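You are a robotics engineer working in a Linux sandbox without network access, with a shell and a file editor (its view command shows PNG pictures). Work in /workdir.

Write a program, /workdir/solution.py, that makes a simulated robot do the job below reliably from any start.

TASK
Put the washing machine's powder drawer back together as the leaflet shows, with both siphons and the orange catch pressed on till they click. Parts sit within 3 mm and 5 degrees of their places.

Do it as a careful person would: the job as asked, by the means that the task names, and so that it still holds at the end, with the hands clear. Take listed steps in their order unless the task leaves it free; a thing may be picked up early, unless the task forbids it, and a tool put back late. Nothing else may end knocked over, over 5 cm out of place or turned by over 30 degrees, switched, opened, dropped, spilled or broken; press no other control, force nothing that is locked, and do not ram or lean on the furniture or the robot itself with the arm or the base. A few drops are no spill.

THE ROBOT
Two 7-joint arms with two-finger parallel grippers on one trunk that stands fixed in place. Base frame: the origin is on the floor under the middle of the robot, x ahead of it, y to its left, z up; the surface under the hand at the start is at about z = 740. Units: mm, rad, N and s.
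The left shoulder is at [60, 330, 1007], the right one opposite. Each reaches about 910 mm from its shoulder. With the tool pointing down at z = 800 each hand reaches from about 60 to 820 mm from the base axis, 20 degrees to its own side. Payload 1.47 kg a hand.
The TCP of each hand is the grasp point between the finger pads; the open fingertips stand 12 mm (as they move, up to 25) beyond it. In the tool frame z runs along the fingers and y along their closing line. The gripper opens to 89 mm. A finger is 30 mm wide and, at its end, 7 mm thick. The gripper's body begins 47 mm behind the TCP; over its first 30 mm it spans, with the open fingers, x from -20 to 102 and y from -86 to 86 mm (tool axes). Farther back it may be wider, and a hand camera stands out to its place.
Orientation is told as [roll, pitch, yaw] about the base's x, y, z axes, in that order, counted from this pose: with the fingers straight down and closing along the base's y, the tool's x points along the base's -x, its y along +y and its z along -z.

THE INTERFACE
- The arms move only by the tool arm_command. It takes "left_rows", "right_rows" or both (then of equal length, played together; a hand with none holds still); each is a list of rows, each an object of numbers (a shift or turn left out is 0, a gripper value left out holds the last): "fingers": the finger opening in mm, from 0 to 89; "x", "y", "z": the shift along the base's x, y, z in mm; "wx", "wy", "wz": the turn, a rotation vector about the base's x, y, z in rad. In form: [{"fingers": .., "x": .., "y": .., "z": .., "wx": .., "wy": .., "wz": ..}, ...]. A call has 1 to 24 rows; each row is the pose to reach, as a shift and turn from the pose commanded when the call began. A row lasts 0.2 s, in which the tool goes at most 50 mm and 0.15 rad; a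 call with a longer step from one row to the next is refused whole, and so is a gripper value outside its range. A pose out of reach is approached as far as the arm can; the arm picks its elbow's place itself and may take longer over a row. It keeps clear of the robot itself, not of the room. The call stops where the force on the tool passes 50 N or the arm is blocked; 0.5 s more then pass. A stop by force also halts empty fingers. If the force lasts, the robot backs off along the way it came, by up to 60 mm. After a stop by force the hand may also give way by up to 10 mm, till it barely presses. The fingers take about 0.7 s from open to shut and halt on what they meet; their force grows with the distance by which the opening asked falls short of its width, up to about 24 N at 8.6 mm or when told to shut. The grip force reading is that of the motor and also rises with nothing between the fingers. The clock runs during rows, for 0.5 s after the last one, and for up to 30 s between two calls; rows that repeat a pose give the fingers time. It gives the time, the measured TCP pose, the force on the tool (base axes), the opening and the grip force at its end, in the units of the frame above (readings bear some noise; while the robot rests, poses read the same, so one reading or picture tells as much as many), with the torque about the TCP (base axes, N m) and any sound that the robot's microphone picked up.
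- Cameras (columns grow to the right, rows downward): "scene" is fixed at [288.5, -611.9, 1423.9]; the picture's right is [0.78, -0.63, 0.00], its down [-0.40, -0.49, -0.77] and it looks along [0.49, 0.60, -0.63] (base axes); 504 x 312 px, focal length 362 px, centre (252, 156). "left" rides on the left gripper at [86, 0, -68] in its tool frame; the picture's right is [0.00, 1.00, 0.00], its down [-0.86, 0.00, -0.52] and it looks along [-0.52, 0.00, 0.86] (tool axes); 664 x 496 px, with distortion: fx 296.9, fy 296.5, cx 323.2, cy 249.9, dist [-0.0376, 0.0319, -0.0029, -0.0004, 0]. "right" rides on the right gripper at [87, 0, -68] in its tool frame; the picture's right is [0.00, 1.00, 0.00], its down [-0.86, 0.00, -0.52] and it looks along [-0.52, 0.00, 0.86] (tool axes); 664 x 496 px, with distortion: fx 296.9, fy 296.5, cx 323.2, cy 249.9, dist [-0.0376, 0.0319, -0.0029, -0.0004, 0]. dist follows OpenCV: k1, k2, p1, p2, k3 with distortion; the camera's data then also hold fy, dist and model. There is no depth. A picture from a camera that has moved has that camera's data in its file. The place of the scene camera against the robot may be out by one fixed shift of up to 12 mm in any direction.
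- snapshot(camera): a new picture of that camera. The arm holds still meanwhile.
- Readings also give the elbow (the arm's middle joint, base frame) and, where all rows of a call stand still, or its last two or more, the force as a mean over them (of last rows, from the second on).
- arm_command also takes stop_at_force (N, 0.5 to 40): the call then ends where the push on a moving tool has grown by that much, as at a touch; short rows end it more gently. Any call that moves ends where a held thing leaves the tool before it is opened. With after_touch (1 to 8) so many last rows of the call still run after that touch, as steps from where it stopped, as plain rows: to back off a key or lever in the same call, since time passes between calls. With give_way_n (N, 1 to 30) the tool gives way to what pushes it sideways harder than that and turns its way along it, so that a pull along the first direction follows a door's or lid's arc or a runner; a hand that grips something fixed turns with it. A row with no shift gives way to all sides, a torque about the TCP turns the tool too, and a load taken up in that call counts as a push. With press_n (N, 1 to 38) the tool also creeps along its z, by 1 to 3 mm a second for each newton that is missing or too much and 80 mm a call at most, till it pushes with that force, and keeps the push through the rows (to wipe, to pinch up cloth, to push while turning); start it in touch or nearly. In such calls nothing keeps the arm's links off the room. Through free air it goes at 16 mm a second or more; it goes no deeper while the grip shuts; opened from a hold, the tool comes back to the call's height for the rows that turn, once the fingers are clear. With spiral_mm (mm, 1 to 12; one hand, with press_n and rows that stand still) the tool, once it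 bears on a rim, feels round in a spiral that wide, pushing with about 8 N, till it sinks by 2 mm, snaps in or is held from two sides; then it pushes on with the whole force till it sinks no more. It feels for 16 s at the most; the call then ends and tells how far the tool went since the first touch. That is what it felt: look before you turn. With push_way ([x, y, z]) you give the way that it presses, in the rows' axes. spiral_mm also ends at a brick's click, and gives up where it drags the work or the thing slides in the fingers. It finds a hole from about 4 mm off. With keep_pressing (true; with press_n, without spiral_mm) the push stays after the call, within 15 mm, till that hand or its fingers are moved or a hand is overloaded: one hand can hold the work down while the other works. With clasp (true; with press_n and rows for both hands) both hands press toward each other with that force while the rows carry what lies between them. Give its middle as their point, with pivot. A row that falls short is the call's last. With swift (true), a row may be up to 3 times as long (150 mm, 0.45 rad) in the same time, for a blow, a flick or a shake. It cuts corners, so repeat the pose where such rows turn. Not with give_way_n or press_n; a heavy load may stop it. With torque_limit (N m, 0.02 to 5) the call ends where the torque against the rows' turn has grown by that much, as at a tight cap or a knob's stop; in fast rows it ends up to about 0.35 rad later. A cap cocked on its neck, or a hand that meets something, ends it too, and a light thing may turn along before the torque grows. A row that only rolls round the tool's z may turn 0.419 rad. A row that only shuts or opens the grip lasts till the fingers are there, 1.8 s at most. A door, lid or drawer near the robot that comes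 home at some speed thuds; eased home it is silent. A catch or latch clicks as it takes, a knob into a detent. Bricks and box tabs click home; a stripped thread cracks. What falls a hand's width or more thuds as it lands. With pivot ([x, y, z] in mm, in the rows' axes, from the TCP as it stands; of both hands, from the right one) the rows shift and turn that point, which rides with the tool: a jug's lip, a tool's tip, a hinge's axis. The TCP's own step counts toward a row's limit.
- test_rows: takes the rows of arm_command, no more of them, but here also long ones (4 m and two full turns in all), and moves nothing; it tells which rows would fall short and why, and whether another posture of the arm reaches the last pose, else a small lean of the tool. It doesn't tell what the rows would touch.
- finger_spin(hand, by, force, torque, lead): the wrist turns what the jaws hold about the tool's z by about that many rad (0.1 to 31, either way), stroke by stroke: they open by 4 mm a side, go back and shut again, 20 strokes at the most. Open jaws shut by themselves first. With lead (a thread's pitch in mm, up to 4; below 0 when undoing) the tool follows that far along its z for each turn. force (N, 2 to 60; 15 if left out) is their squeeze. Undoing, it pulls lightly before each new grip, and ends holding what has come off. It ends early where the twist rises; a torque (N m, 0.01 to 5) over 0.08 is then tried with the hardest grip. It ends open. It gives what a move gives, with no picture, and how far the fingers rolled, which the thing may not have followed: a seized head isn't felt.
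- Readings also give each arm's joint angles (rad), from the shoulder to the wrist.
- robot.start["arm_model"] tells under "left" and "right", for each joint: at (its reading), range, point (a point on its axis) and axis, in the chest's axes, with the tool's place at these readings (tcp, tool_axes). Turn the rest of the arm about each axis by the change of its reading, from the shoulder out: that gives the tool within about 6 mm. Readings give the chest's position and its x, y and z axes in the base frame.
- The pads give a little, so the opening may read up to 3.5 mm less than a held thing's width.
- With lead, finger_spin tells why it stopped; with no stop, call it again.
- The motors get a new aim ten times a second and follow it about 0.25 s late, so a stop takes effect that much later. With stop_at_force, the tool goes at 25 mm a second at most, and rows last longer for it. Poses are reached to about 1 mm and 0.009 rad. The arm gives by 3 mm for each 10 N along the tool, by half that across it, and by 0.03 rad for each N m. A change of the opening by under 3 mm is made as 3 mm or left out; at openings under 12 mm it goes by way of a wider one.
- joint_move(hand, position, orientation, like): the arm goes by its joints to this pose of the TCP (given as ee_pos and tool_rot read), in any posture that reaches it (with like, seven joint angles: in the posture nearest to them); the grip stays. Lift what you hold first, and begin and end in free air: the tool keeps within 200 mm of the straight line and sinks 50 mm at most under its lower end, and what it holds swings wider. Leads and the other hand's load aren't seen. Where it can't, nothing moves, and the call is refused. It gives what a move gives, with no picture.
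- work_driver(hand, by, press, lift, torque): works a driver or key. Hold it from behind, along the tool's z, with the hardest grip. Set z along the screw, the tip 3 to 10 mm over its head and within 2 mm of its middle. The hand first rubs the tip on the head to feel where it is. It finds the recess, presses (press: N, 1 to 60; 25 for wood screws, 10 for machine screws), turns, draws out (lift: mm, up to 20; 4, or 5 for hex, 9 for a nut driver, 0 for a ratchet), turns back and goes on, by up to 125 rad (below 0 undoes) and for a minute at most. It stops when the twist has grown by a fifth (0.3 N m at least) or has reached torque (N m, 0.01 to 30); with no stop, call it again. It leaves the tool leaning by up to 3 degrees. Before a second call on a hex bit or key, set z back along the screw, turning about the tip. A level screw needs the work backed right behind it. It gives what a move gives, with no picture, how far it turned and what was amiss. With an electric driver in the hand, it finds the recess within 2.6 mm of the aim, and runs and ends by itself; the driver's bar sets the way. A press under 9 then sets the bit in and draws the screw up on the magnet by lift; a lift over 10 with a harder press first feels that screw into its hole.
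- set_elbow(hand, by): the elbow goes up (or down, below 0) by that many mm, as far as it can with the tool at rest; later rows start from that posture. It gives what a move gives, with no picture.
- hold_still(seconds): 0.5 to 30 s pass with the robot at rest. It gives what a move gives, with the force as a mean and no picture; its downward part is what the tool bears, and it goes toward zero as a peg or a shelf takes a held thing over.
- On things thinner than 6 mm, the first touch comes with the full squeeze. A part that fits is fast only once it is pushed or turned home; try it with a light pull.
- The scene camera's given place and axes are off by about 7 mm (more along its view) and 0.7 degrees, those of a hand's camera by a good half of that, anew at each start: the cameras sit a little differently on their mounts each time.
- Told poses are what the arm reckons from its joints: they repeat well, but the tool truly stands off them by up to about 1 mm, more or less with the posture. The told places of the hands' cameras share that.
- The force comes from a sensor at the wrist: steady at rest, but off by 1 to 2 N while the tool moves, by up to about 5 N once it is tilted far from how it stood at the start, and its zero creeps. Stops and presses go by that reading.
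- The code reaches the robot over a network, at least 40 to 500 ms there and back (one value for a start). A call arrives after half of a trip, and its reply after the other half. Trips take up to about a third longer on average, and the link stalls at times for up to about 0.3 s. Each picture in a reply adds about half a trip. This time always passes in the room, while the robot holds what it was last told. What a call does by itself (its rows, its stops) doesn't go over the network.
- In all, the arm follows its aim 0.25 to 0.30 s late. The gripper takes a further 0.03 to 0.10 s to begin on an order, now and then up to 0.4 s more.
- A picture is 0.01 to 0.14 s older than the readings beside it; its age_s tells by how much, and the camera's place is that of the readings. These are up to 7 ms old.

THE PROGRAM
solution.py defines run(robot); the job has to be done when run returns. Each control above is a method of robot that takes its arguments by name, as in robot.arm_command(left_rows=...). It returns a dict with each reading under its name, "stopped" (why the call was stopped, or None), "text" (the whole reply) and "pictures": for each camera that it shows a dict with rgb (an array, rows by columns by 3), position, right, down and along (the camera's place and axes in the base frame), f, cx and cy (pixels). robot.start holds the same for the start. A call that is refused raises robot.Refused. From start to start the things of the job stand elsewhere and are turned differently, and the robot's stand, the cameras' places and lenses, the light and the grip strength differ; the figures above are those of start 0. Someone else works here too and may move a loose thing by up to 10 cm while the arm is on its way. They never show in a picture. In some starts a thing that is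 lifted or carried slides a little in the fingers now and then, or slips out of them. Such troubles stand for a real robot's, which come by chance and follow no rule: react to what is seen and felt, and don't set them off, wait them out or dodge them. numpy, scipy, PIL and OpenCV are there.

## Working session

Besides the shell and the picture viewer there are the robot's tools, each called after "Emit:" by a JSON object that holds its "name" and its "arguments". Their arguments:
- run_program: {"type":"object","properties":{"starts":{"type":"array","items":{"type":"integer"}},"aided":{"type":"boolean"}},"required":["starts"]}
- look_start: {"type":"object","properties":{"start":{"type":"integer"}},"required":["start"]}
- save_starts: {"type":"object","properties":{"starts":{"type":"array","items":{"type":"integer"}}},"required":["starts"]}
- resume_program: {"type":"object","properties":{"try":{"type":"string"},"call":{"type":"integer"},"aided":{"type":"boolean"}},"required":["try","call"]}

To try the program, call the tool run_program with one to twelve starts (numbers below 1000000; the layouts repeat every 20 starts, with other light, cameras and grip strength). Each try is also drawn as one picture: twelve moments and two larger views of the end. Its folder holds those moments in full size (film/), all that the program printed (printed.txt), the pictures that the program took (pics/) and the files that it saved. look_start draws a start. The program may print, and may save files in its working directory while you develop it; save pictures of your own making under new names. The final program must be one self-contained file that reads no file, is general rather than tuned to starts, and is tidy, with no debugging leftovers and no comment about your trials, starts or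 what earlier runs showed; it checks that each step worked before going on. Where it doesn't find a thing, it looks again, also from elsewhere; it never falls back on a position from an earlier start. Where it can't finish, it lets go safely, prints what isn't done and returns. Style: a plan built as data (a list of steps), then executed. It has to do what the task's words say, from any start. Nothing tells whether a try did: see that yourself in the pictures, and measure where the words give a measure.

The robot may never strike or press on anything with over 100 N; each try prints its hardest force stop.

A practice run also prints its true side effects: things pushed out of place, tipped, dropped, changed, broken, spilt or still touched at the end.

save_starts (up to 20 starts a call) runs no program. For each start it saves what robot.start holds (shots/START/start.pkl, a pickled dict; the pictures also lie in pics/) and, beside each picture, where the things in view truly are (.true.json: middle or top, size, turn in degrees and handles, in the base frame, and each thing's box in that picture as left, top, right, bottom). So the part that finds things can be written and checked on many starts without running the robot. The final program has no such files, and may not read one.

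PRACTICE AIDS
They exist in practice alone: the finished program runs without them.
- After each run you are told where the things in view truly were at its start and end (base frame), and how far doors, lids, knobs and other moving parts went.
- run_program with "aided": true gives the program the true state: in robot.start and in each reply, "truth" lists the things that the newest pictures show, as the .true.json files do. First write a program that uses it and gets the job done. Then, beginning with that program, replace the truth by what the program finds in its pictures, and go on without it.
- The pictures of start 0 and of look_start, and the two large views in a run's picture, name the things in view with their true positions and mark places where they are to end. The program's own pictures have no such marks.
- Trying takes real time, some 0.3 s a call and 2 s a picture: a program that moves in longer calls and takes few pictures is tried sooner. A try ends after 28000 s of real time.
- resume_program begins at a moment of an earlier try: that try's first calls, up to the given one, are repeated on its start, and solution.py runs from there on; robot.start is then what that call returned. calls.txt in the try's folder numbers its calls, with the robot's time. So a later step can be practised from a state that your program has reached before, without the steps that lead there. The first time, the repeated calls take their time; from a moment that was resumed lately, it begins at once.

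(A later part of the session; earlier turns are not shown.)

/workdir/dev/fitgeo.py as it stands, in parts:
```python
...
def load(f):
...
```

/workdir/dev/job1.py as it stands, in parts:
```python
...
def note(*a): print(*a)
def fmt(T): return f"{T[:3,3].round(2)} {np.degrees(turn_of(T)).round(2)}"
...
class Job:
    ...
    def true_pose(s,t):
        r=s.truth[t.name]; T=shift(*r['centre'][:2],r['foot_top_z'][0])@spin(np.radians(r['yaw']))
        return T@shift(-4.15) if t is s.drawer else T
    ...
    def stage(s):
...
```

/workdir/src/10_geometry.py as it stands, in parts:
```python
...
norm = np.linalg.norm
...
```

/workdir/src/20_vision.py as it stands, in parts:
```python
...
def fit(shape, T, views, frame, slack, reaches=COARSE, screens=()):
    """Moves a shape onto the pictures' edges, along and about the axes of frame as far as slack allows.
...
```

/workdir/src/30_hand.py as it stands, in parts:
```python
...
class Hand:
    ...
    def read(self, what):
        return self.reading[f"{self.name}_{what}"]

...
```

```bash
cd /workdir; cat src/20_vision.py src/30_hand.py
```

```text
# ---------------------------------------------------------------- pictures and edge fitting


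class View:
    """One picture of a hand camera, with what may hide things in it."""

    def __init__(self, picture, hand):
        self.hand, self.rgb, self.screens = hand, picture["rgb"], []
        self.told = pose(picture["position"], Rotation.from_matrix(
            np.array([picture["right"], picture["down"], picture["along"]]).T).as_rotvec())
        self.camera = self.told @ hand.mount_error
        self.focal = np.array([picture["f"], picture.get("fy", picture["f"])])
        self.centre = np.array([picture["cx"], picture["cy"]])
        self.dist = np.array(picture.get("dist", np.zeros(5)), float)
        self.size = np.array(self.rgb.shape[1::-1])
        self.image = cv2.GaussianBlur(self.rgb.astype(np.float32), (0, 0), 0.6)

    def pixels(self, C):
        """Projects points given in the camera's frame."""
        xy = C[:, :2] / np.maximum(C[:, 2:], 1e-3)
        x, y = xy.T
        k1, k2, p1, p2, k3 = self.dist
        r = np.minimum(x * x + y * y, 3)
        skew = np.c_[2 * p1 * x * y + p2 * (r + 2 * x * x), 2 * p2 * x * y + p1 * (r + 2 * y * y)]
        return (xy * (1 + r * (k1 + r * (k2 + r * k3)))[:, None] + skew) * self.focal + self.centre

    def on_plane(self, uv, z):
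        """Where the rays through these pixels meet the level plane at height z."""
        xy = cv2.undistortPoints(((np.reshape(uv, (-1, 1, 2)) - self.centre) / self.focal), np.eye(3), self.dist)
        rays = np.c_[xy[:, 0], np.ones(len(xy))] @ self.camera[:3, :3].T
        return self.camera[:3, 3] + rays * ((z - self.camera[2, 3]) / np.minimum(rays[:, 2:], -1e-3))

    def shows(self, points, screens=()):
        """Which points of the base frame lie in the picture with nothing before them."""
        C = apply(inv(self.camera), points)
        uv = self.pixels(C)
        shown = (C[:, 2] > 25) & (uv > 5).all(1) & (uv < self.size - 6).all(1)
        for T, lo, hi in (*self.screens, *screens):
            back = inv(T)
            shown[shown] = ~boxes_hide(lo, hi, apply(back, self.camera[:3, 3]), apply(back, points[shown]))
        return shown

    def nearest_edges(self, uv, normal, reach):
        """Distance along each normal to the likeliest edge in the picture, and that edge's weight."""
        span = int(2.5 * reach + 2)
        steps = np.arange(-span, span + 0.1, 0.5)
        line = uv[:, None] + steps[:, None] * normal[:, None]
        aside = normal[:, None, ::-1] * (1.2, -1.2)
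        colours = sum(sample(self.image, line + k * aside) for k in (-1, 0, 1)) / 3
        slope = norm(colours[:, 2:] - colours[:, :-2], axis=2)
        before, at, after = slope[:, :-2], slope[:, 1:-1], slope[:, 2:]
        peak = (at > before) & (at >= after)
        offset = steps[2:-2] + peak * 0.25 * (before - after) / np.minimum(before - 2 * at + after, -1e-6)
        merit = peak * np.minimum(at, 25) * np.exp(-0.5 * (offset / reach) ** 2)
        best = np.arange(len(uv)), merit.argmax(1)
        return offset[best], np.clip((at[best] - 2) / 7, 0, 1) * (merit[best] > 0.3)


def sample(image, uv):
    uv = uv.astype(np.float32)
    return cv2.remap(image, uv[..., 0], uv[..., 1], cv2.INTER_CUBIC, borderMode=cv2.BORDER_REPLICATE)


def match_edges(view, shape, T, reach, screens):
    """For the shape's edge points that show: pixels to the picture's edge, weight, pixels per mm, place."""
    M = inv(view.camera) @ T
    index = shape.visible(inv(M)[:3, 3])
    index = index[view.shows(apply(T, shape.lifted[index]), screens)]
    C = apply(M, shape.points[index])
    uv = view.pixels(C)
    tangent = view.pixels(C + shape.along[index] @ M[:3, :3].T) - uv
    length = norm(tangent, axis=1)
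    keep = length * C[:, 2] > 0.25 * view.focal[0]
    if not keep.any():
        return np.zeros(0), np.zeros(0), np.zeros((0, 3)), np.zeros((0, 3))
    C, uv, normal = C[keep], uv[keep], tangent[keep, ::-1] * (1, -1) / length[keep, None]
    offset, weight = view.nearest_edges(uv, normal, reach)
    gain = np.stack([((view.pixels(C + 0.1 * axis) - uv) * normal).sum(1) * 10 for axis in np.eye(3)], 1)
    return offset, weight, gain, C


def twist_rows(gain, points):
    return np.hstack([gain, np.cross(points, gain)])


def robust_step(J, offset, weight, reach, stiffness, strain):
    """One least-squares step that gives little say to edges far off, against springs of a prior."""
    step = np.zeros(J.shape[1])
    for _ in range(3):
        w = weight / (1 + ((offset - J @ step) / (0.45 * reach)) ** 2)
        H = J.T @ (J * w[:, None]) + stiffness
        step = np.linalg.solve(H, J.T @ (w * offset) - stiffness @ strain)
    return step


EDGE_NOISE = 1.0  # px; generous, as neighbouring edge points err together
COARSE, FINE = (5, 4, 3, 2, 1.5, 1, 1), (2, 1.5, 1, 0.8)


def fit(shape, T, views, frame, slack, reaches=COARSE, screens=()):
    """Moves a shape onto the pictures' edges, along and about the axes of frame as far as slack allows.

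    Returns its pose and the share of its edge points that then lie on an edge."""
    stiffness, strain = np.diag((EDGE_NOISE / np.asarray(slack, float)) ** 2), np.zeros(6)
    for reach in reaches:
        rows, offsets, weights = [], [], []
        for view in views:
            offset, weight, gain, C = match_edges(view, shape, T, reach, screens)
            K = inv(frame) @ view.camera
            rows.append(twist_rows(gain @ K[:3, :3].T, apply(K, C)))
            offsets.append(offset)
            weights.append(weight)
        J, offset, weight = np.vstack(rows), np.concatenate(offsets), np.concatenate(weights)
        if len(offset) < 20:
            return T, 0.0
        step = robust_step(J, offset, weight, reach, stiffness, strain)
        T, strain = frame @ pose(step[:3], step[3:]) @ inv(frame) @ T, strain + step
    return T, float(np.mean(np.sqrt(weight) * np.exp(-0.5 * ((offset - J @ step) / 0.6) ** 2)))


def calibrate(hand, shape, T, views, screens=()):
    """Finds how the hand's camera truly sits on its mount, from several views of one standing shape."""
    slack = np.array([4, 4, 4, 0.01, 0.01, 0.01, 20, 20, 0.5, 0.001, 0.001, 0.2])
    stiffness, strain = np.diag((EDGE_NOISE / slack) ** 2), np.zeros(12)
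    seen = [fit(shape, T, [v], T, (6, 6, 5, 0.01, 0.01, 0.05), (6, 6, *COARSE), screens) for v in views]
    marks = apply(shift(*shape.middle), np.vstack([np.eye(3), -np.eye(3)]) * (100, 60, 25))
    wanted = [(v, apply(inv(v.camera) @ S, marks)) for v, (S, score) in zip(views, seen) if score > 0.3]
    for reach in (None, None, None, *FINE):
        rows, offsets, weights = [], [], []
        for view, target in wanted:
            K = inv(T) @ view.camera
            if reach:
                offset, weight, gain, C = match_edges(view, shape, T, reach, screens)
            else:
                C = np.repeat(apply(inv(K), marks), 3, axis=0)
                gain = np.tile(np.diag([10.0, 10, 5]), (len(marks), 1))
                offset, weight = (gain * (np.repeat(target, 3, axis=0) - C)).sum(1), np.ones(len(C))
            rows.append(np.hstack([-twist_rows(gain, C), twist_rows(gain @ K[:3, :3].T, apply(K, C))]))
            offsets.append(offset)
            weights.append(weight)
        if len(wanted) < 3:
            return T, 0.0
        J, offset, weight = np.vstack(rows), np.concatenate(offsets), np.concatenate(weights)
        step = robust_step(J, offset, weight, reach or 50, stiffness, strain)
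        T, strain = T @ pose(step[6:9], step[9:]), strain + step
        hand.mount_error = hand.mount_error @ pose(step[:3], step[3:6])
        for view in views:
            view.camera = view.told @ hand.mount_error
    return T, float(np.mean(np.sqrt(weight) * np.exp(-0.5 * ((offset - J @ step) / 0.6) ** 2)))


# ---------------------------------------------------------------- the hands


class Trouble(Exception):
    """A step did not go as it should."""


class Hand:
    """One arm with its gripper and camera."""

    def __init__(self, robot, name):
        self.robot, self.name, self.side = robot, name, 1 if name == "left" else -1
        self.reading, self.mount_error = robot.start, np.eye(4)
        self.T = self.read_pose()
        self.mounts = [inv(self.T) @ View(robot.start["pictures"][name], self).told]
        model = robot.start["arm_model"][name]
        joints = np.array(model["point"]) + robot.start["chest position"]
        self.shoulder = joints[0]
        self.upper_arm, self.forearm = norm(joints[3] - joints[0]), norm(joints[5] - joints[3])
        wrist = apply(inv(self.T), joints[5])
        self.wrist_back, self.wrist_aside = -wrist[2], norm(wrist[:2])
        self.yaw = self.unwrapped_yaw(self.T)

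    def read(self, what):
        return self.reading[f"{self.name}_{what}"]

    def read_pose(self):
        return pose(self.read("ee_pos"), Rotation.from_euler("xyz", self.read("tool_rot")).as_rotvec()) @ DOWN

    @property
    def opening(self):
        return self.read("width")

    @property
    def mount(self):
        """The camera's told place in the tool frame, as a mean over all pictures."""
        turn = Rotation.from_matrix([m[:3, :3] for m in self.mounts]).mean().as_rotvec()
        return pose(np.mean([m[:3, 3] for m in self.mounts], 0), turn)

    def wrist(self, T):
        behind = T[:3, 3] - self.wrist_back * T[:3, 2]
        inward = self.shoulder - behind
        inward -= T[:3, 2] * (inward @ T[:3, 2])
        return behind + self.wrist_aside * inward / norm(inward)

    def spare_reach(self, T):
        return self.upper_arm + self.forearm - norm(self.wrist(T) - self.shoulder)

    def bearing(self, T):
        x, y = (T[:3, 3] - 0.5 * self.wrist_back * T[:3, 2] - self.shoulder)[:2]
        return np.arctan2(y, x)

    def wrist_roll(self, T):
        """The last joint's angle at this pose with the elbow up: 0 mid-range, +-pi at its stops."""
        return wrap(yaw_of(T @ DOWN) - self.bearing(T) - np.pi)

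    def unwrapped_yaw(self, T):
        return self.bearing(T) + self.wrist_roll(T) + np.pi

    def can_reach(self, T, spare=12.0):
        return self.spare_reach(T) > spare and abs(self.wrist_roll(T)) < 2.65

    def unfold(self, target):
        """Goes to the target by the joints, into the posture with the elbow up."""
        like = [-self.side * self.bearing(target), 0.2, 0, 1.5, 0, 1.2, self.side * self.wrist_roll(target)]
        self.reading = self.robot.joint_move(
            hand=self.name, position=target[:3, 3].tolist(), like=[float(q) for q in like],
            orientation=Rotation.from_matrix((target @ DOWN)[:3, :3]).as_euler("xyz").tolist())
        self.T = self.read_pose()
        self.yaw = self.unwrapped_yaw(self.T)

    def path(self, target, step, turn_step, yaw=None):
        """Poses along the straight way to the target, turning the way round that the wrist allows."""
        yaw = self.unwrapped_yaw(target) if yaw is None else yaw
        lean_from, lean_to = turn_of(self.T @ DOWN @ spin(-self.yaw)), turn_of(target @ DOWN @ spin(-yaw))
        turn = np.hypot(yaw - self.yaw, norm(lean_to - lean_from))
        way = target[:3, 3] - self.T[:3, 3]
        n = int(max(norm(way) / step, turn / turn_step)) + 1
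        stages = [(t, self.yaw + t * (yaw - self.yaw)) for t in np.arange(1, n + 1) / n]
        return [(pose(self.T[:3, 3] + t * way, lean_from + t * (lean_to - lean_from)) @ spin(y) @ DOWN, y)
                for t, y in stages]

    def command(self, rows, **options):
        self.reading = self.robot.arm_command(**{f"{self.name}_rows": rows}, **options)
        return self.reading

    def move(self, target, fingers=None, step=40.0, turn_step=0.13, rest=0, **options):
        """Goes straight to the target. Returns why it stopped short, or None."""
        near = abs(wrap(yaw_of(target @ DOWN) - self.yaw)) < 0.2
        path = self.path(target, step, turn_step, self.yaw + wrap(yaw_of(target @ DOWN) - self.yaw) if near else None)
        path += [path[-1]] * rest
        while path:
            leg, path = path[:21], path[21:]
            rows = [dict(zip(("x", "y", "z", "wx", "wy", "wz"),
                             map(float, (*(T[:3, 3] - self.T[:3, 3]), *turn_of(T @ inv(self.T)))))) for T, _ in leg]
            if fingers is not None:
                rows[0]["fingers"] = float(fingers)
            reply = self.command(rows, **options)
            stop = reply["stopped"] or ("out of reach" if "out of reach" in reply["text"] else None)
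            if stop or "press_n" in options:
                self.T = self.read_pose()
                self.yaw = min((y for _, y in leg), key=lambda y: abs(wrap(y - yaw_of(self.T @ DOWN))))
                self.yaw += wrap(yaw_of(self.T @ DOWN) - self.yaw)
                return stop
            self.T, self.yaw = leg[-1]
        return None

    def go(self, target, **options):
        stop = self.move(target, **options)
        if stop:
            raise Trouble(f"the {self.name} hand stopped: {stop}")

    def grip(self, opening):
        self.command([{"fingers": float(opening)}])

    def screen(self):
        lo, hi = hand_boxes(self.opening)
        return self.T, lo - 0.7, hi + 0.7

    def look(self):
        """Takes a picture; the camera's told place also gives the tool's pose more finely than its reading."""
        view = View(self.robot.snapshot(camera=self.name)["pictures"][self.name], self)
        self.mounts.append(inv(self.read_pose()) @ view.told)
        self.T = view.told @ inv(self.mount)
        self.yaw += wrap(yaw_of(self.T @ DOWN) - self.yaw)
        view.tool = self.T
        view.screens.append(self.screen())
        return view

    def aimed(self, spot, distance, yaw, slant):
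        """The tool's pose whose camera looks at a spot along yaw, slant rad off straight down."""
        mount = self.mount
        T = spin(yaw) @ spin(np.arcsin(-mount[0, 2]) - slant, 1) @ DOWN
        camera = T @ mount
        T[:3, 3] = np.asarray(spot) - distance * camera[:3, 2] - camera[:3, 3]
        return T
```

```bash
cd /workdir; cat src/40_parts.py dev/job1.py; cat dev/view.py
```

```text
# ---------------------------------------------------------------- the parts and where they go

HALF_TURNS = (0.0, np.pi)
QUARTER_TURNS = tuple(np.arange(4) * np.pi / 2)
ANY_TURN = tuple(np.arange(24) * np.pi / 12)


@dataclass(eq=False)
class Thing:
    name: str
    shape: Shape
    colour: str
    T: np.ndarray = None  # its pose in the base frame, once found


@dataclass(eq=False)
class Part(Thing):
    """Lengths are in the part's frame, whose origin is the middle of its foot, or in the drawer's."""
    place: tuple = ()             # its origin in the drawer's frame when fitted
    entry: float = 50.0           # the height of its origin when it first meets the drawer
    alike: tuple = HALF_TURNS     # turns about z that leave it looking the same
    grip_turns: tuple = HALF_TURNS
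    grip_at: tuple = ()           # where the fingertips end
    grip_width: float = 4.0
    clicks: bool = False
    fitted: bool = False


def make_parts():
    plate, siphon = plate_shape(), siphon_shape()
    round_cap = dict(entry=40, alike=ANY_TURN, grip_turns=ANY_TURN, grip_at=(0, 0, 20), grip_width=21, clicks=True)
    return [
        Part("lane divider", plate, "grey", place=(-5, LANE_Y, 3), grip_at=(0, 0, 46.5)),
        Part("liquid gate", plate, "blue", place=(-30, -LANE_Y, 3), grip_at=(0, 0, 46.5)),
        Part("softener siphon", siphon, "blue", place=(40, LANE_Y, 8), **round_cap),
        Part("bleach siphon", siphon, "green", place=(-60, LANE_Y, 8), **round_cap),
        Part("dosing insert", insert_shape(), "green", place=(94, -LANE_Y, 3), grip_at=(0, 0, 48)),
        Part("softener lid", lid_shape(), "purple", place=(67, LANE_Y, 42), grip_turns=QUARTER_TURNS,
             grip_at=(0, 0, 13), grip_width=29),
        Part("release catch", catch_shape(), "orange", place=(-112, 0, 50), entry=58, grip_turns=QUARTER_TURNS,
             grip_at=(0, 0, 4), grip_width=22, clicks=True),
        Part("drawer front", front_shape(), "grey", place=(135.9, 0, 1), entry=45, alike=(0.0,),
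             grip_at=(4.15, 0, 55.5), grip_width=12),
    ]


import pickle, time
LOG=[]
def note(*a): print(*a)
def fmt(T): return f"{T[:3,3].round(2)} {np.degrees(turn_of(T)).round(2)}"
STANDING=(15,15,1.0,.003,.003,.3)
class Job:
    def __init__(s,robot):
        s.robot=robot; s.hands=[Hand(robot,'left'),Hand(robot,'right')]; s.parts=make_parts(); s.drawer=Thing('powder drawer',drawer_shape(),'grey'); s.things=[s.drawer]+s.parts; s.truth={}
    def other(s,h): return s.hands[h is s.hands[0]]
    def look(s,h,tag=''):
        v=h.look(); v.screens.append(s.other(h).screen())
        for t in s.robot.last.get('truth',[]): s.truth[t['name']]=t
        LOG.append(dict(tag=tag,hand=h.name,pic=s.robot.last['pictures'][h.name],tool=h.T.copy(),mount_error=h.mount_error.copy(),screens=list(v.screens),truth=s.robot.last.get('truth'),things={t.name:t.T for t in s.things},call=s.robot.n))
        return v
    def true_pose(s,t):
        r=s.truth[t.name]; T=shift(*r['centre'][:2],r['foot_top_z'][0])@spin(np.radians(r['yaw']))
        return T@shift(-4.15) if t is s.drawer else T
    def screens(s,*but): return [(t.T,t.shape.lo,t.shape.hi) for t in s.things if t.T is not None and t not in but]
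    def clearance(s,T,opening,*but):
        lo,hi=hand_boxes(opening); lo,hi=np.vstack([lo,CAMERA_BOX[0]]),np.vstack([hi,CAMERA_BOX[1]])
        P=np.vstack([apply(t.T,t.shape.points[::4]) for t in s.things if t not in but and t.T is not None]); P=apply(inv(T),P); P=P[norm(P,axis=1)<220]
        return box_distance(lo,hi,P).min() if len(P) else 99
    def travel(s,h,target,z=890,**k):
        z=max(z,target[2,3]); 
        for T in(h.T,target):
            T=T.copy(); T[2,3]=max(z,T[2,3])
            while h.spare_reach(T)<8: T[:2,3]+=3*(h.shoulder-T[:3,3])[:2]/norm((h.shoulder-T[:3,3])[:2])
            if norm(T-h.T)>.5: h.go(T,**k)
        if norm(target-h.T)>.5: h.go(target,rest=1,**k)
    def park(s,h):
        T=shift(s.mid[0]-40,s.mid[1]+h.side*330,980)@spin(np.pi)@DOWN
        if norm(T-h.T)>5: s.travel(h,T)
    def view_pose(s,h,spot,dist,yaws,slant):
        c=[h.aimed(spot,d,y,sl) for d in(dist,dist+40,dist+80) for sl in(slant,slant*.6,slant+.3) for y in yaws]
        return next(T for T in c if h.can_reach(T,20) and s.clearance(T,h.opening)>12)
    def survey(s):
        for h in s.hands:
            T=h.T.copy(); T[2,3]=1110; h.go(T)
        for h in s.hands:
            h.unfold(h.aimed((430,210*h.side,740),460,np.pi,.25)); s.look(h,'survey')
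            h.go(h.aimed((610,210*h.side,740),460,np.pi,.25),rest=1); s.look(h,'survey')
        for t in s.things: t.T=s.true_pose(t)
        a=np.mean([p.T[:2,3] for p in s.parts[:2]],0); b=np.mean([p.T[:2,3] for p in s.parts[4:6]],0)
        s.mid=(a+b)/2+[-20,-20*np.sign(a[1]-b[1])]; s.flip=a[1]<b[1]
    def stage(s):
        D=s.drawer; goal=shift(620 if s.flip else min(s.mid[0]-110,520-.5*abs(s.mid[1])),s.mid[1],740)@spin(np.pi/2 if s.flip else -np.pi/2)
        best=None
        for h in s.hands:
            for x,y in((-68,0),(30,0),(90,0),(-85,63.5),(80,63.5),(-85,-63.5),(30,-63.5),(85,-63.5)):
                for a in HALF_TURNS:
                    G=shift(x,y,35+25)@spin(a)@DOWN; A,B=D.T@G,goal@G
                    if h.can_reach(A@shift(z=-40),15) and h.can_reach(B,15) and abs(h.unwrapped_yaw(B)-h.unwrapped_yaw(A))<3.3:
                        c=np.hypot(x,y)+max(0,80-h.spare_reach(A))*3+20*max(abs(h.wrist_roll(A)),abs(h.wrist_roll(B)))
                        if best is None or c<best[0]: best=(c,h,G)
        _,h,G=best; s.park(s.other(h))
        s.travel(h,D.T@G@shift(z=-50),fingers=26); v=s.look(h,'stage')
        D.T=s.true_pose(D)
        T,q=fit(D.shape,D.T,[v],D.T,(8,8,5,.008,.008,.05),(6,6,*COARSE)); note('stage',h.name,q,fmt(inv(D.T)@T))
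        h.go(D.T@G@shift(z=-25)); h.go(D.T@G,step=4,stop_at_force=8); h.grip(0); note('wall',h.opening)
        h.go(goal@G,step=12,turn_step=.08,rest=1); h.grip(26); h.go(h.T@shift(z=-50)); D.T=goal
    def calibrate(s,h):
        s.park(s.other(h)); D=s.drawer; views=[]
        for dy,sl in((-1.7,.45),(0,.15),(1.7,.45),(2.5,.8),(-2.5,.15)):
            spot=apply(D.T,(0,0,30)); yaw=h.bearing(D.T@DOWN)+np.pi+dy
            try: T=s.view_pose(h,spot,215,(yaw,yaw-.2*np.sign(dy)),sl)
            except StopIteration: note('no view',dy); continue
            s.travel(h,T,fingers=89); views.append(s.look(h,'calib'))
        D.T=s.true_pose(D); T,q=calibrate(h,D.shape,D.T,views); note('calib',h.name,round(q,2),fmt(h.mount_error),'drawer',fmt(inv(D.T)@T)); D.T=T
    def choose(s,h,p):
        best=None; D=s.drawer.T
        for a in p.grip_turns:
            for tilt in(0,.17,-.17,.3,-.3):
                G=shift(*p.grip_at)@spin(a+np.pi/2)@spin(tilt,1)@shift(z=tip_depth(p.grip_width)+13*abs(np.sin(tilt)))@DOWN; A=p.T@G
                if not h.can_reach(shift(z=25)@A): continue
                cl=s.clearance(A,p.grip_width+16,p)
                if cl<3: continue
                for b in p.alike:
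                    B=D@shift(*p.place)@spin(b)@G
                    if not h.can_reach(shift(z=60)@B): continue
                    off=abs(np.cos(a+b+np.pi/2))
                    c=abs(tilt)*100+max(0,40-h.spare_reach(A))*2+max(0,15-cl)*4+off*30+8*abs(h.wrist_roll(A))+8*abs(h.wrist_roll(B))
                    if best is None or c<best[0]: best=(c,G,b,tilt)
        return best
    def said(s,h,tag):
        r=h.reading; note('   ',tag,'z',round(h.read('ee_pos')[2],1),h.read('ft_force'),h.opening,[x[:150] for x in r['text'].split('\n') if not x.startswith(('left_','right_','chest','t:','left joints','right joints'))])
    def pick(s,p):
        h=max(s.hands,key=lambda h:h.side*(p.T[1,3]-s.mid[1])); s.park(s.other(h))
        _,G,b,tilt=s.choose(h,p); spot=apply(p.T,p.shape.middle); y=yaw_of(p.T@G@DOWN)
        s.travel(h,s.view_pose(h,spot,175+40*(p.name=='drawer front'),(y+.9*h.side,y-.9*h.side,y),.6),fingers=89); v1=s.look(h,'see '+p.name)
        old=p.T; p.T=s.true_pose(p)
        if norm(old-p.T)>3: note('MOVED',p.name,fmt(old),fmt(p.T)); _,G,b,tilt=s.choose(h,p)
        T,q=fit(p.shape,p.T,[v1],p.T,STANDING,screens=s.screens(p)); note(p.name,'seen',round(q,2),fmt(inv(p.T)@T),'tilt',tilt,'call',s.robot.n,'t',h.reading['t'])
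        top=p.shape.hi[:,2].max()-p.grip_at[2]+12
        s.travel(h,shift(z=top)@T@G,z=860,fingers=p.grip_width+16); v2=s.look(h,'above '+p.name)
        old=p.T; p.T=s.true_pose(p)
        if norm(old-p.T)>3: note('MOVED LATE',p.name,fmt(old),fmt(p.T)); h.go(shift(z=30)@h.T); return s.pick(p)
        T,q=fit(p.shape,T,[v1,v2],T,STANDING,FINE,screens=s.screens(p)); note('    above',round(q,2),fmt(inv(p.T)@T)); p.T=T
        h.go(T@G,step=4,stop_at_force=8,rest=1); h.grip(0); s.said(h,'grip'); v=s.look(h,'gripped '+p.name)
        H=inv(h.T)@p.T; s.in_hand(h,p,H,[v],'gripped')
        st=h.move(shift(z=20)@h.T,step=3,stop_at_force=12)
        if st: s.said(h,'LIFT STOP')
        return h,H,b
    def in_hand(s,h,p,H,views,tag):
        F=h.T@shift(z=16); T,q=fit(p.shape,h.T@H,views,F,(3,1,3,.02,.1,.03),screens=s.screens(p)); H2=inv(h.T)@T
        note('   ',tag,round(q,2),fmt(shift(z=-16)@H2@inv(H)@shift(z=16))); return H2
    def relative(s,p,tag):
        r=s.truth.get(p.name); d=s.true_pose(s.drawer); note('    truth',tag,apply(inv(d),r['centre']).round(1),r['foot_top_z'],round(r['yaw']-np.degrees(yaw_of(d))),r['tilt'])
    def place(s,p,h,H,b):
        o=s.other(h); D=s.drawer; up=lambda z: D.T@shift(p.place[0],p.place[1],z)@spin(b)
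        hover=p.entry+14 if p.entry>41 else 60
        s.travel(h,up(hover)@inv(H),z=830-(h.T@H)[2,3]+h.T[2,3],step=25)
        v=s.look(h,'hover '+p.name); p.T=h.T@H
        T,q=fit(D.shape,D.T,[v],D.T,(10,10,.7,.003,.003,.05),screens=s.screens(D)); note('    drawer own',round(q,2),fmt(inv(D.T)@T)); D.T=T
        s.in_hand(h,p,H,[v],'own')
        s.travel(o,o.aimed(apply(p.T,p.shape.middle),285,-o.side*np.pi/2,1.05),z=900,fingers=89); w=s.look(o,'watch '+p.name)
        T,q=fit(D.shape,D.T,[w],D.T,(2,2,2,.005,.005,.008),screens=s.screens(D)); note('    drawer other',round(q,2),fmt(inv(D.T)@T)); w.camera=D.T@inv(T)@w.camera
        s.in_hand(h,p,H,[w],'other'); H=s.in_hand(h,p,H,[v,w],'both'); s.relative(p,'hover')
        h.go(up(p.entry+4)@inv(H),step=6,rest=1); v=s.look(h,'entry '+p.name); p.T=h.T@H
        T,q=fit(D.shape,D.T,[v],D.T,(3,3,.7,.003,.003,.02),FINE,screens=s.screens(D)); note('    drawer entry',round(q,2),fmt(inv(D.T)@T),'off',fmt(inv(up(p.entry+4))@p.T)); D.T=T
        s.in_hand(h,p,H,[v],'entry')
        depth=lambda: round((inv(D.T)@h.read_pose()@H)[2,3]-p.place[2],1)
        h.go(up(p.entry+3)@inv(H))
        for z,step,f in((max(p.entry-8,p.place[2]+4),1.5,5),(p.place[2]+3.5,4,8),(p.place[2]-3,1,5)):
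            st=h.move(up(z)@inv(H),step=step,stop_at_force=f); s.said(h,f'down to {z} at {depth()}')
            if st: break
        if p.clicks:
            h.move(h.T,rest=9,press_n=28,push_way=[0,0,-1]); s.said(h,f'press at {depth()}')
            h.move(shift(z=6)@h.T) if 0 else None
        h.grip(p.grip_width+14); s.said(h,'open'); h.T=h.read_pose(); h.go(shift(z=45)@h.T,step=10,rest=1); v=s.look(h,'done '+p.name); p.T=up(p.place[2])
        T,q=fit(D.shape,D.T,[v],D.T,(5,5,.7,.003,.003,.03),screens=s.screens(D)); note('    drawer after',round(q,2),fmt(inv(D.T)@T)); D.T=T; p.T=up(p.place[2])
        T,q=fit(p.shape,p.T,[v],p.T,(2,2,4,.03,.03,.05),screens=s.screens(p)); note('    result',round(q,2),fmt(inv(p.T)@T)); s.relative(p,'done'); p.fitted=True
class Spy:
    def __init__(s,r): s.r=r; s.start=r.start; s.Refused=r.Refused; s.n=0; s.last=r.start
    def __getattr__(s,k):
        def f(**kw):
            s.n+=1; s.last=getattr(s.r,k)(**kw)
            for x in s.last['text'].split('\n'):
                if any(w in x for w in('sound','thud','click','left the','slip')): print('   !!',s.n,x[:200])
            return s.last
        return f
def run(robot):
    np.set_printoptions(suppress=True)
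    j=Job(Spy(robot))
    try:
        j.survey(); j.stage()
        for h in j.hands: j.calibrate(h)
        for p in j.parts:
            j.place(p,*j.pick(p))
        for h in j.hands: j.park(h)
    finally:
        pickle.dump(LOG,open('out.pkl','wb'))
import sys
from PIL import Image
# usage: view.py out cols scale rot files...
out,cols,scale,rot=sys.argv[1],int(sys.argv[2]),float(sys.argv[3]),int(sys.argv[4])
ims=[Image.open(f).convert('RGB') for f in sys.argv[5:]]
w,h=int(max(i.width for i in ims)*scale),int(max(i.height for i in ims)*scale)
W=Image.new('RGB',(w*cols,h*((len(ims)+cols-1)//cols)))
for j,im in enumerate(ims): W.paste(im.rotate(rot).resize((int(im.width*scale),int(im.height*scale)),Image.BICUBIC),((j%cols)*w,(j//cols)*h))
W.save(out)
```

```bash
cd /workdir; cat runs/008_start4/printed.txt; cat runs/008_start4/calls.txt | cut -c1-250; python3 - <<'E'
import pickle
L=pickle.load(open('runs/008_start4/out.pkl','rb'))
for l in L:
    print(l['tag'],l['call'],[(t['name'],t['centre'],t['yaw']) for t in l['truth'] if 'drawer'==t['name'][-6:]])
print(L[0]['truth'][0])
E
```

```text
stage left 0.5477166074046484 [-4.99  0.31 -6.8 ] [-0.14  0.1  -0.83]
Traceback (most recent call last):
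  File "solution.py", line 698, in run
    j.survey(); j.stage()
                ~~~~~~~^^
  File "solution.py", line 612, in stage
    h.go(D.T@G@shift(z=-25)); h.go(D.T@G,step=4,stop_at_force=8); h.grip(0); note('wall',h.opening)
                              ~~~~^^^^^^^^^^^^^^^^^^^^^^^^^^^^^^
  File "solution.py", line 480, in go
    raise Trouble(f"the {self.name} hand stopped: {stop}")
<run_path>.Trouble: the left hand stopped: stopped in row 7 (left hand): the force on the tool changed by as much as was asked; the commanded pose now lies on the row's line, as far along as the tool got
1 1.1 s arm_command
2 2.0 s arm_command
3 6.3 s joint_move
4 6.4 s snapshot
5 8.4 s arm_command
6 8.6 s snapshot
7 12.8 s joint_move
8 12.9 s snapshot
9 15.0 s arm_command
10 15.1 s snapshot
11 17.0 s arm_command
12 19.4 s arm_command
13 20.7 s arm_command
14 20.8 s snapshot
15 22.0 s arm_command
16 24.1 s arm_command
survey 4 [('powder drawer', [509.0, -16.0, 769.0], -40.0)]
survey 6 [('powder drawer', [509.0, -16.0, 769.0], -40.0)]
survey 8 [('powder drawer', [509.0, -16.0, 769.0], -40.0)]
survey 10 [('powder drawer', [509.0, -16.0, 769.0], -40.0)]
stage 14 [('powder drawer', [572.0, -37.0, 769.0], -40.0)]
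{'name': 'powder drawer', 'centre': [509.0, -16.0, 769.0], 'size': [258.0, 130.0, 58.0], 'yaw': -40.0, 'tilt': 0, 'foot_top_z': [740.0, 798.0]}
```

View /workdir/runs/008_start4/film.png

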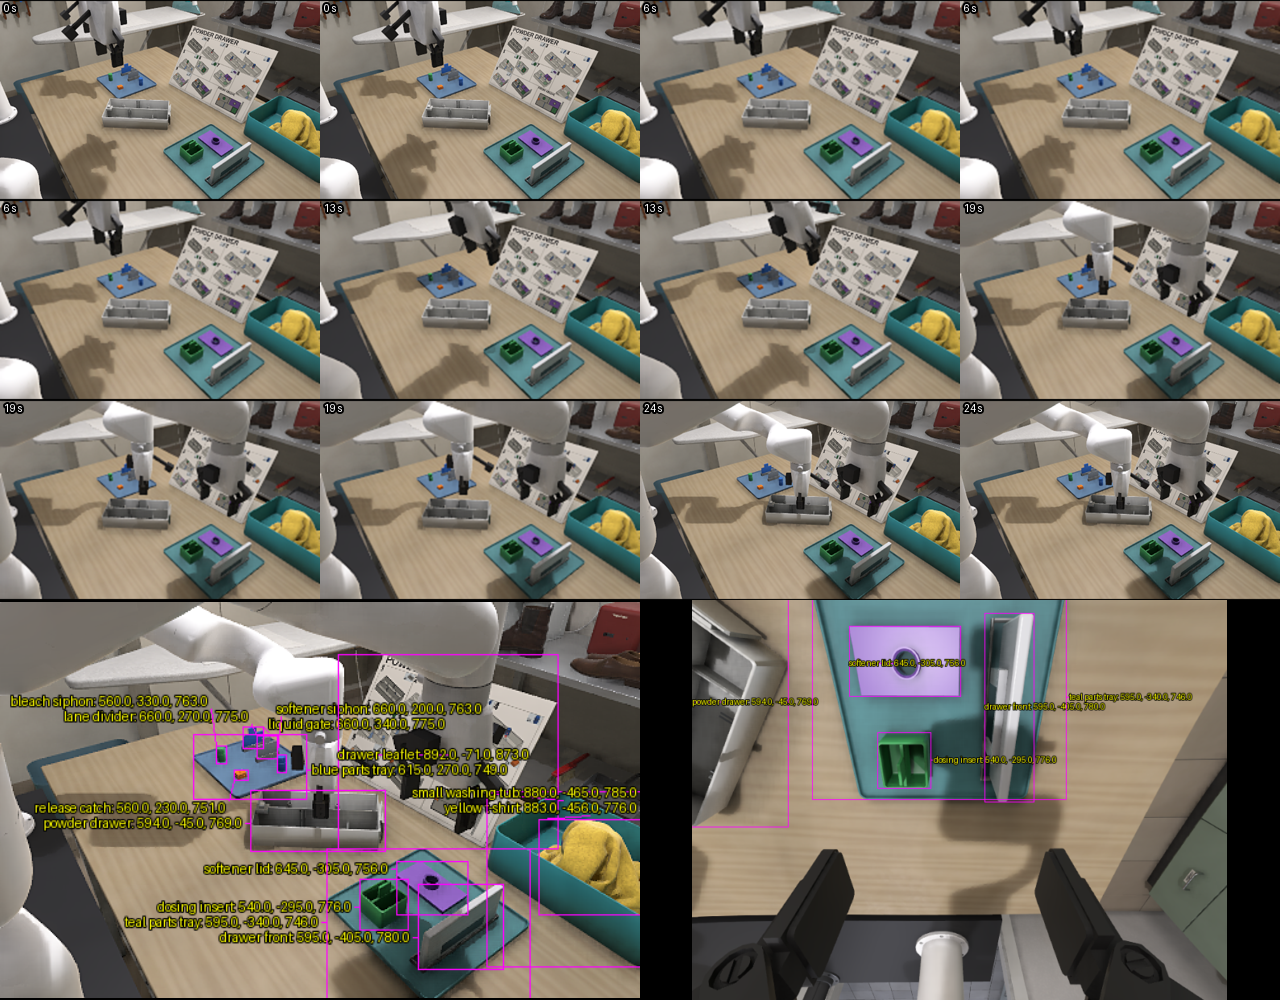

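```bash
cd /workdir; python3 - <<'E'
s=open('dev/job1.py').read()
s=s.replace("""        D.T=s.true_pose(D)
        T,q=fit(D.shape,D.T,[v],D.T,(8,8,5""","""        old=D.T; D.T=s.true_pose(D)
        if norm(old-D.T)>3: note('MOVED drawer',fmt(old),fmt(D.T)); return s.stage()
        T,q=fit(D.shape,D.T,[v],D.T,(8,8,5""")
open('dev/job1.py','w').write(s)
E
cat > build.sh <<'E'
#!/bin/bash
cd /workdir; cat src/10_geometry.py src/20_vision.py src/30_hand.py src/40_parts.py $1 > solution.py
E
chmod +x build.sh; ./build.sh dev/job1.py
```

```text
(no output)
```

Emit:
{"name": "run_program", "arguments": {"starts": [4], "aided": true}}

```text
start 4: the program crashed; ended at 251 s after 166 calls; force stops 0; side effects: none; picture: runs/009_start4/film.png
truly, at the start (base frame, mm): powder drawer middle [509.0, -16.0, 769.0], turned -40.0 degrees; liquid gate middle [660.0, 340.0, 775.0], turned -90.0 degrees; lane divider middle [660.0, 270.0, 775.0], turned -90.0 degrees; dosing insert middle [540.0, -295.0, 776.0], turned -90.0 degrees; softener lid middle [645.0, -305.0, 756.0], turned -90.0 degrees; drawer front middle [595.0, -405.0, 780.0], turned -90.0 degrees; softener siphon middle [660.0, 200.0, 763.0], turned -90.0 degrees; bleach siphon middle [560.0, 330.0, 763.0], turned -90.0 degrees; release catch middle [560.0, 230.0, 751.0], turned -90.0 degrees; blue parts tray middle [615.0, 270.0, 749.0], turned -90.0 degrees
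truly, at the end (base frame, mm): powder drawer middle [501.0, -26.0, 769.0], turned -90.0 degrees; liquid gate middle [469.0, 8.0, 775.0], turned -90.0 degrees; lane divider middle [532.0, -17.0, 775.0], turned -90.0 degrees; dosing insert middle [540.0, -295.0, 776.0], turned -90.0 degrees; softener lid middle [645.0, -305.0, 756.0], turned -90.0 degrees; drawer front middle [595.0, -405.0, 780.0], turned -90.0 degrees; softener siphon middle [532.0, -61.0, 767.0], turned -89.0 degrees; bleach siphon middle [560.0, 331.0, 763.0], turned -80.0 degrees; release catch middle [560.0, 230.0, 751.0], turned -90.0 degrees; blue parts tray middle [614.0, 270.0, 749.0], turned -90.0 degrees; teal parts tray middle [595.0, -340.0, 746.0], turned -90.0 degrees; yellow t-shirt middle [883.0, -456.0, 776.0], its own corners (two of the hem, then the upper outer ends) [[804.0, -460.0, 745.0], [876.0, -452.0, 745.0], [932.0, -554.0, 745.0], [828.0, -379.0, 745.0]], the middle of its top edge [967.0, -479.0, 749.0], 21% lying open; small washing tub middle [880.0, -465.0, 785.0], turned -90.0 degrees; drawer leaflet middle [892.0, -71.0, 873.0], turned -85.0 degrees
] tilt 0 call 127 t 193.5
    above 0.78 [-0.07 -1.25 -1.04] [-0.07  0.03 11.22]
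    grip z 787.2 [-0.3, -0.2, 0.3] 20.5 []
    gripped 0.76 [-1.64  0.02  0.69] [0.4  2.93 0.04]
    drawer own 0.67 [-0.37  0.16  0.08] [-0.01 -0.02 -0.01]
    own 0.83 [-1.68 -0.06  0.76] [-0.08  3.12 -0.03]
    drawer other 0.78 [-0.28  1.68  0.42] [ 0.15 -0.04  0.21]
    other 0.94 [ 0.2   0.04 -0.69] [-0.03  0.49 -0.02]
    both 0.78 [-0.7  -0.08 -0.3 ] [-0.14  2.7  -0.17]
    truth hover [40.2 32.  80. ] [801.0, 839.0] 4 0
    drawer entry 0.66 [-0.02  0.23 -0.3 ] [0.   0.02 0.01] off [-0.17  0.07 -1.03] [-0.21  0.07 -0.07]
    entry 0.79 [-1.02  0.16  1.09] [ 0.18  0.38 -0.13]
    down to 32 at 24.5 z 815.9 [0.0, 0.0, 0.1] 20.5 []
    down to 11.5 at 4.3 z 795.7 [0.2, -0.2, 0.3] 20.5 []
    down to 5 at 1.4 z 792.8 [-0.2, -0.1, 1.3] 20.5 ["stopped in row 7 (left hand): the force on the tool changed by as much as was asked; the commanded pose now lies on the row's line, as far along as th"]
    press at -5.9 z 785.5 [-6.4, 5.8, 28.4] 20.5 ['heard: snap']
    open z 785.5 [-0.1, 0.0, 0.4] 34.8 []
    drawer after 0.43 [ 1.88  0.93 -1.16] [ 0.01  0.29 -0.16]
    result 0.78 [1.87 3.3  2.34] [-0.15  0.03 -0.65]
    truth done [39.2 31.  27. ] [748.0, 786.0] 1 0
bleach siphon seen 0.84 [-0.   -0.29 -0.46] [-0.05  0.02 -5.59] tilt 0 call 157 t 238.5
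    above 0.79 [ 0.13 -0.39 -0.9 ] [ -0.09   0.04 -16.74]
    grip z 788.2 [-0.2, -0.2, 0.2] 20.8 []
    gripped 0.71 [-2.2   0.35  1.44] [ 0.47  2.97 -0.12]
   !! 166 stopped in row 3 (left hand): the held thing left the tool; the commanded pose is now the measured one
Traceback (most recent call last):
  File "solution.py", line 702, in run
    j.place(p,*j.pick(p))
    ~~~~~~~^^^^^^^^^^^^^^
  File "solution.py", line 665, in place
    s.travel(h,up(hover)@inv(H),z=830-(h.T@H)[2,3]+h.T[2,3],step=25)
    ~~~~~~~~^^^^^^^^^^^^^^^^^^^^^^^^^^^^^^^^^^^^^^^^^^^^^^^^^^^^^^^^
  File "solution.py", line 581, in travel
    if norm(T-h.T)>.5: h.go(T,**k)
                       ~~~~^^^^^^^
  File "solution.py", line 480, in go
    raise Trouble(f"the {self.name} hand stopped: {stop}")
<run_path>.Trouble: the left hand stopped: stopped in row 3 (left hand): the held thing left the tool; the commanded pose is now the measured one
```

```bash
cd /workdir; cat runs/009_start4/printed.txt | cut -c1-220 | head -80
```

```text
stage left 0.5014234849120222 [-0.06  1.19 -5.73] [-0.63  0.47 -0.74]
wall 2.7
calib left 0.71 [ 1.71  0.54 -7.13] [ 0.01  0.02 -0.24] drawer [ 0.3   0.01 -0.34] [-0.    0.06 -0.29]
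calib right 0.71 [3.23 0.44 1.65] [-0.05  0.4   0.15] drawer [-0.3   1.38 -0.46] [ 0.01  0.12 -0.1 ]
lane divider seen 0.66 [-0.12 -0.61 -0.31] [-0.01  0.06 -0.24] tilt 0 call 69 t 108.8
    above 0.73 [ 0.23 -0.91 -0.97] [-0.01  0.16 -0.35]
    grip z 814.5 [-0.4, -0.1, 0.3] 4.1 []
    gripped 0.83 [ 1.31  0.23 -2.77] [ 0.11 -2.88  0.09]
    drawer own 0.73 [ 0.48 -1.34 -0.09] [-0.02 -0.   -0.2 ]
    own 0.9 [ 0.66  0.08 -1.15] [ 0.11 -0.54  0.44]
    drawer other 0.74 [0.16 1.49 0.36] [ 0.04 -0.22  0.29]
    other 0.94 [ 0.    0.25 -0.84] [0.6  0.42 0.86]
    both 0.89 [ 0.22  0.04 -0.83] [0.22 0.12 0.63]
    truth hover [-4.8 34.  96. ] [805.0, 867.0] 0 0
    drawer entry 0.74 [ 0.16 -0.12  0.05] [-0.01  0.   -0.03] off [-0.21 -0.25 -0.54] [-0.15 -0.11  0.32]
    entry 0.92 [ 1.28  0.19 -2.03] [-0.05 -0.85 -0.33]
    down to 42.0 at 39.2 z 852.6 [-0.1, 0.2, 0.0] 4.1 []
    down to 6.5 at 3.4 z 816.8 [-0.3, -0.1, 0.2] 4.1 []
    down to 0 at 1.4 z 814.8 [-0.1, 0.1, 0.7] 4.1 ["stopped in row 7 (left hand): the force on the tool changed by as much as was asked; the commanded pose now lies on the row's line, as far along as th"]
    open z 814.7 [-0.3, -0.1, 0.3] 18.1 []
    drawer after 0.74 [0.37 0.08 0.12] [0.01 0.02 0.  ]
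    result 0.81 [0.25 0.59 4.88] [-1.61  0.01  0.15]
    truth done [-3.8 32.  35. ] [744.0, 806.0] 0 0
liquid gate seen 0.72 [ 0.08 -0.4  -0.37] [-0.02  0.05 -0.26] tilt 0 call 98 t 150.7
    above 0.77 [ 0.32 -0.57 -0.72] [-0.03  0.05 -0.37]
    grip z 814.3 [0.5, 0.2, 0.2] 4.1 []
    gripped 0.9 [ 1.41  0.32 -4.43] [-0.07 -2.57 -0.06]
    drawer own 0.69 [ 0.01 -0.1  -0.22] [-0.06  0.02 -0.01]
    own 0.96 [ 0.59  0.12 -2.69] [ 0.1  -0.98  0.51]
    drawer other 0.72 [-0.32  1.75  0.66] [-0.   -0.26  0.26]
    other 0.8 [-0.72  0.24 -0.48] [ 0.91 -0.09  0.62]
    both 0.83 [-0.58  0.04 -0.66] [ 0.19 -0.34  0.7 ]
    truth hover [-29.9 -32.   96. ] [805.0, 867.0] -1 0
    drawer entry 0.69 [ 0.5  -0.12  0.1 ] [ 0.01 -0.07  0.02] off [ 0.2   0.25 -0.07] [ 0.37  0.16 -0.02]
    entry 0.95 [ 1.01  0.09 -1.14] [-0.2   2.12 -0.19]
    down to 42.0 at 38.4 z 851.2 [-0.2, 0.0, 0.1] 4.1 []
    down to 6.5 at 3.6 z 816.4 [0.1, 0.0, 0.0] 4.1 []
    down to 0 at 1.1 z 813.9 [-0.2, 0.1, 0.5] 4.1 ["stopped in row 7 (left hand): the force on the tool changed by as much as was asked; the commanded pose now lies on the row's line, as far along as th"]
    open z 813.9 [-0.1, 0.1, 0.1] 18.1 []
    drawer after 0.72 [-0.08  0.21  0.19] [0.02 0.01 0.02]
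    result 0.76 [0.24 1.37 6.01] [-0.75 -0.15 -0.19]
    truth done [-28.9 -31.   35. ] [744.0, 806.0] 0 0
softener siphon seen 0.83 [-0.36 -0.84 -0.45] [-0.03  0.03 -2.02] tilt 0 call 127 t 193.5
    above 0.78 [-0.07 -1.25 -1.04] [-0.07  0.03 11.22]
    grip z 787.2 [-0.3, -0.2, 0.3] 20.5 []
    gripped 0.76 [-1.64  0.02  0.69] [0.4  2.93 0.04]
    drawer own 0.67 [-0.37  0.16  0.08] [-0.01 -0.02 -0.01]
    own 0.83 [-1.68 -0.06  0.76] [-0.08  3.12 -0.03]
    drawer other 0.78 [-0.28  1.68  0.42] [ 0.15 -0.04  0.21]
    other 0.94 [ 0.2   0.04 -0.69] [-0.03  0.49 -0.02]
    both 0.78 [-0.7  -0.08 -0.3 ] [-0.14  2.7  -0.17]
    truth hover [40.2 32.  80. ] [801.0, 839.0] 4 0
    drawer entry 0.66 [-0.02  0.23 -0.3 ] [0.   0.02 0.01] off [-0.17  0.07 -1.03] [-0.21  0.07 -0.07]
    entry 0.79 [-1.02  0.16  1.09] [ 0.18  0.38 -0.13]
    down to 32 at 24.5 z 815.9 [0.0, 0.0, 0.1] 20.5 []
    down to 11.5 at 4.3 z 795.7 [0.2, -0.2, 0.3] 20.5 []
    down to 5 at 1.4 z 792.8 [-0.2, -0.1, 1.3] 20.5 ["stopped in row 7 (left hand): the force on the tool changed by as much as was asked; the commanded pose now lies on the row's line, as far along as th"]
    press at -5.9 z 785.5 [-6.4, 5.8, 28.4] 20.5 ['heard: snap']
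    open z 785.5 [-0.1, 0.0, 0.4] 34.8 []
    drawer after 0.43 [ 1.88  0.93 -1.16] [ 0.01  0.29 -0.16]
    result 0.78 [1.87 3.3  2.34] [-0.15  0.03 -0.65]
    truth done [39.2 31.  27. ] [748.0, 786.0] 1 0
bleach siphon seen 0.84 [-0.   -0.29 -0.46] [-0.05  0.02 -5.59] tilt 0 call 157 t 238.5
    above 0.79 [ 0.13 -0.39 -0.9 ] [ -0.09   0.04 -16.74]
    grip z 788.2 [-0.2, -0.2, 0.2] 20.8 []
    gripped 0.71 [-2.2   0.35  1.44] [ 0.47  2.97 -0.12]
   !! 166 stopped in row 3 (left hand): the held thing left the tool; the commanded pose is now the measured one
Traceback (most recent call last):
  File "solution.py", line 702, in run
    j.place(p,*j.pick(p))
    ~~~~~~~^^^^^^^^^^^^^^
  File "solution.py", line 665, in place
    s.travel(h,up(hover)@inv(H),z=830-(h.T@H)[2,3]+h.T[2,3],step=25)
    ~~~~~~~~^^^^^^^^^^^^^^^^^^^^^^^^^^^^^^^^^^^^^^^^^^^^^^^^^^^^^^^^
  File "solution.py", line 581, in travel
    if norm(T-h.T)>.5: h.go(T,**k)
```

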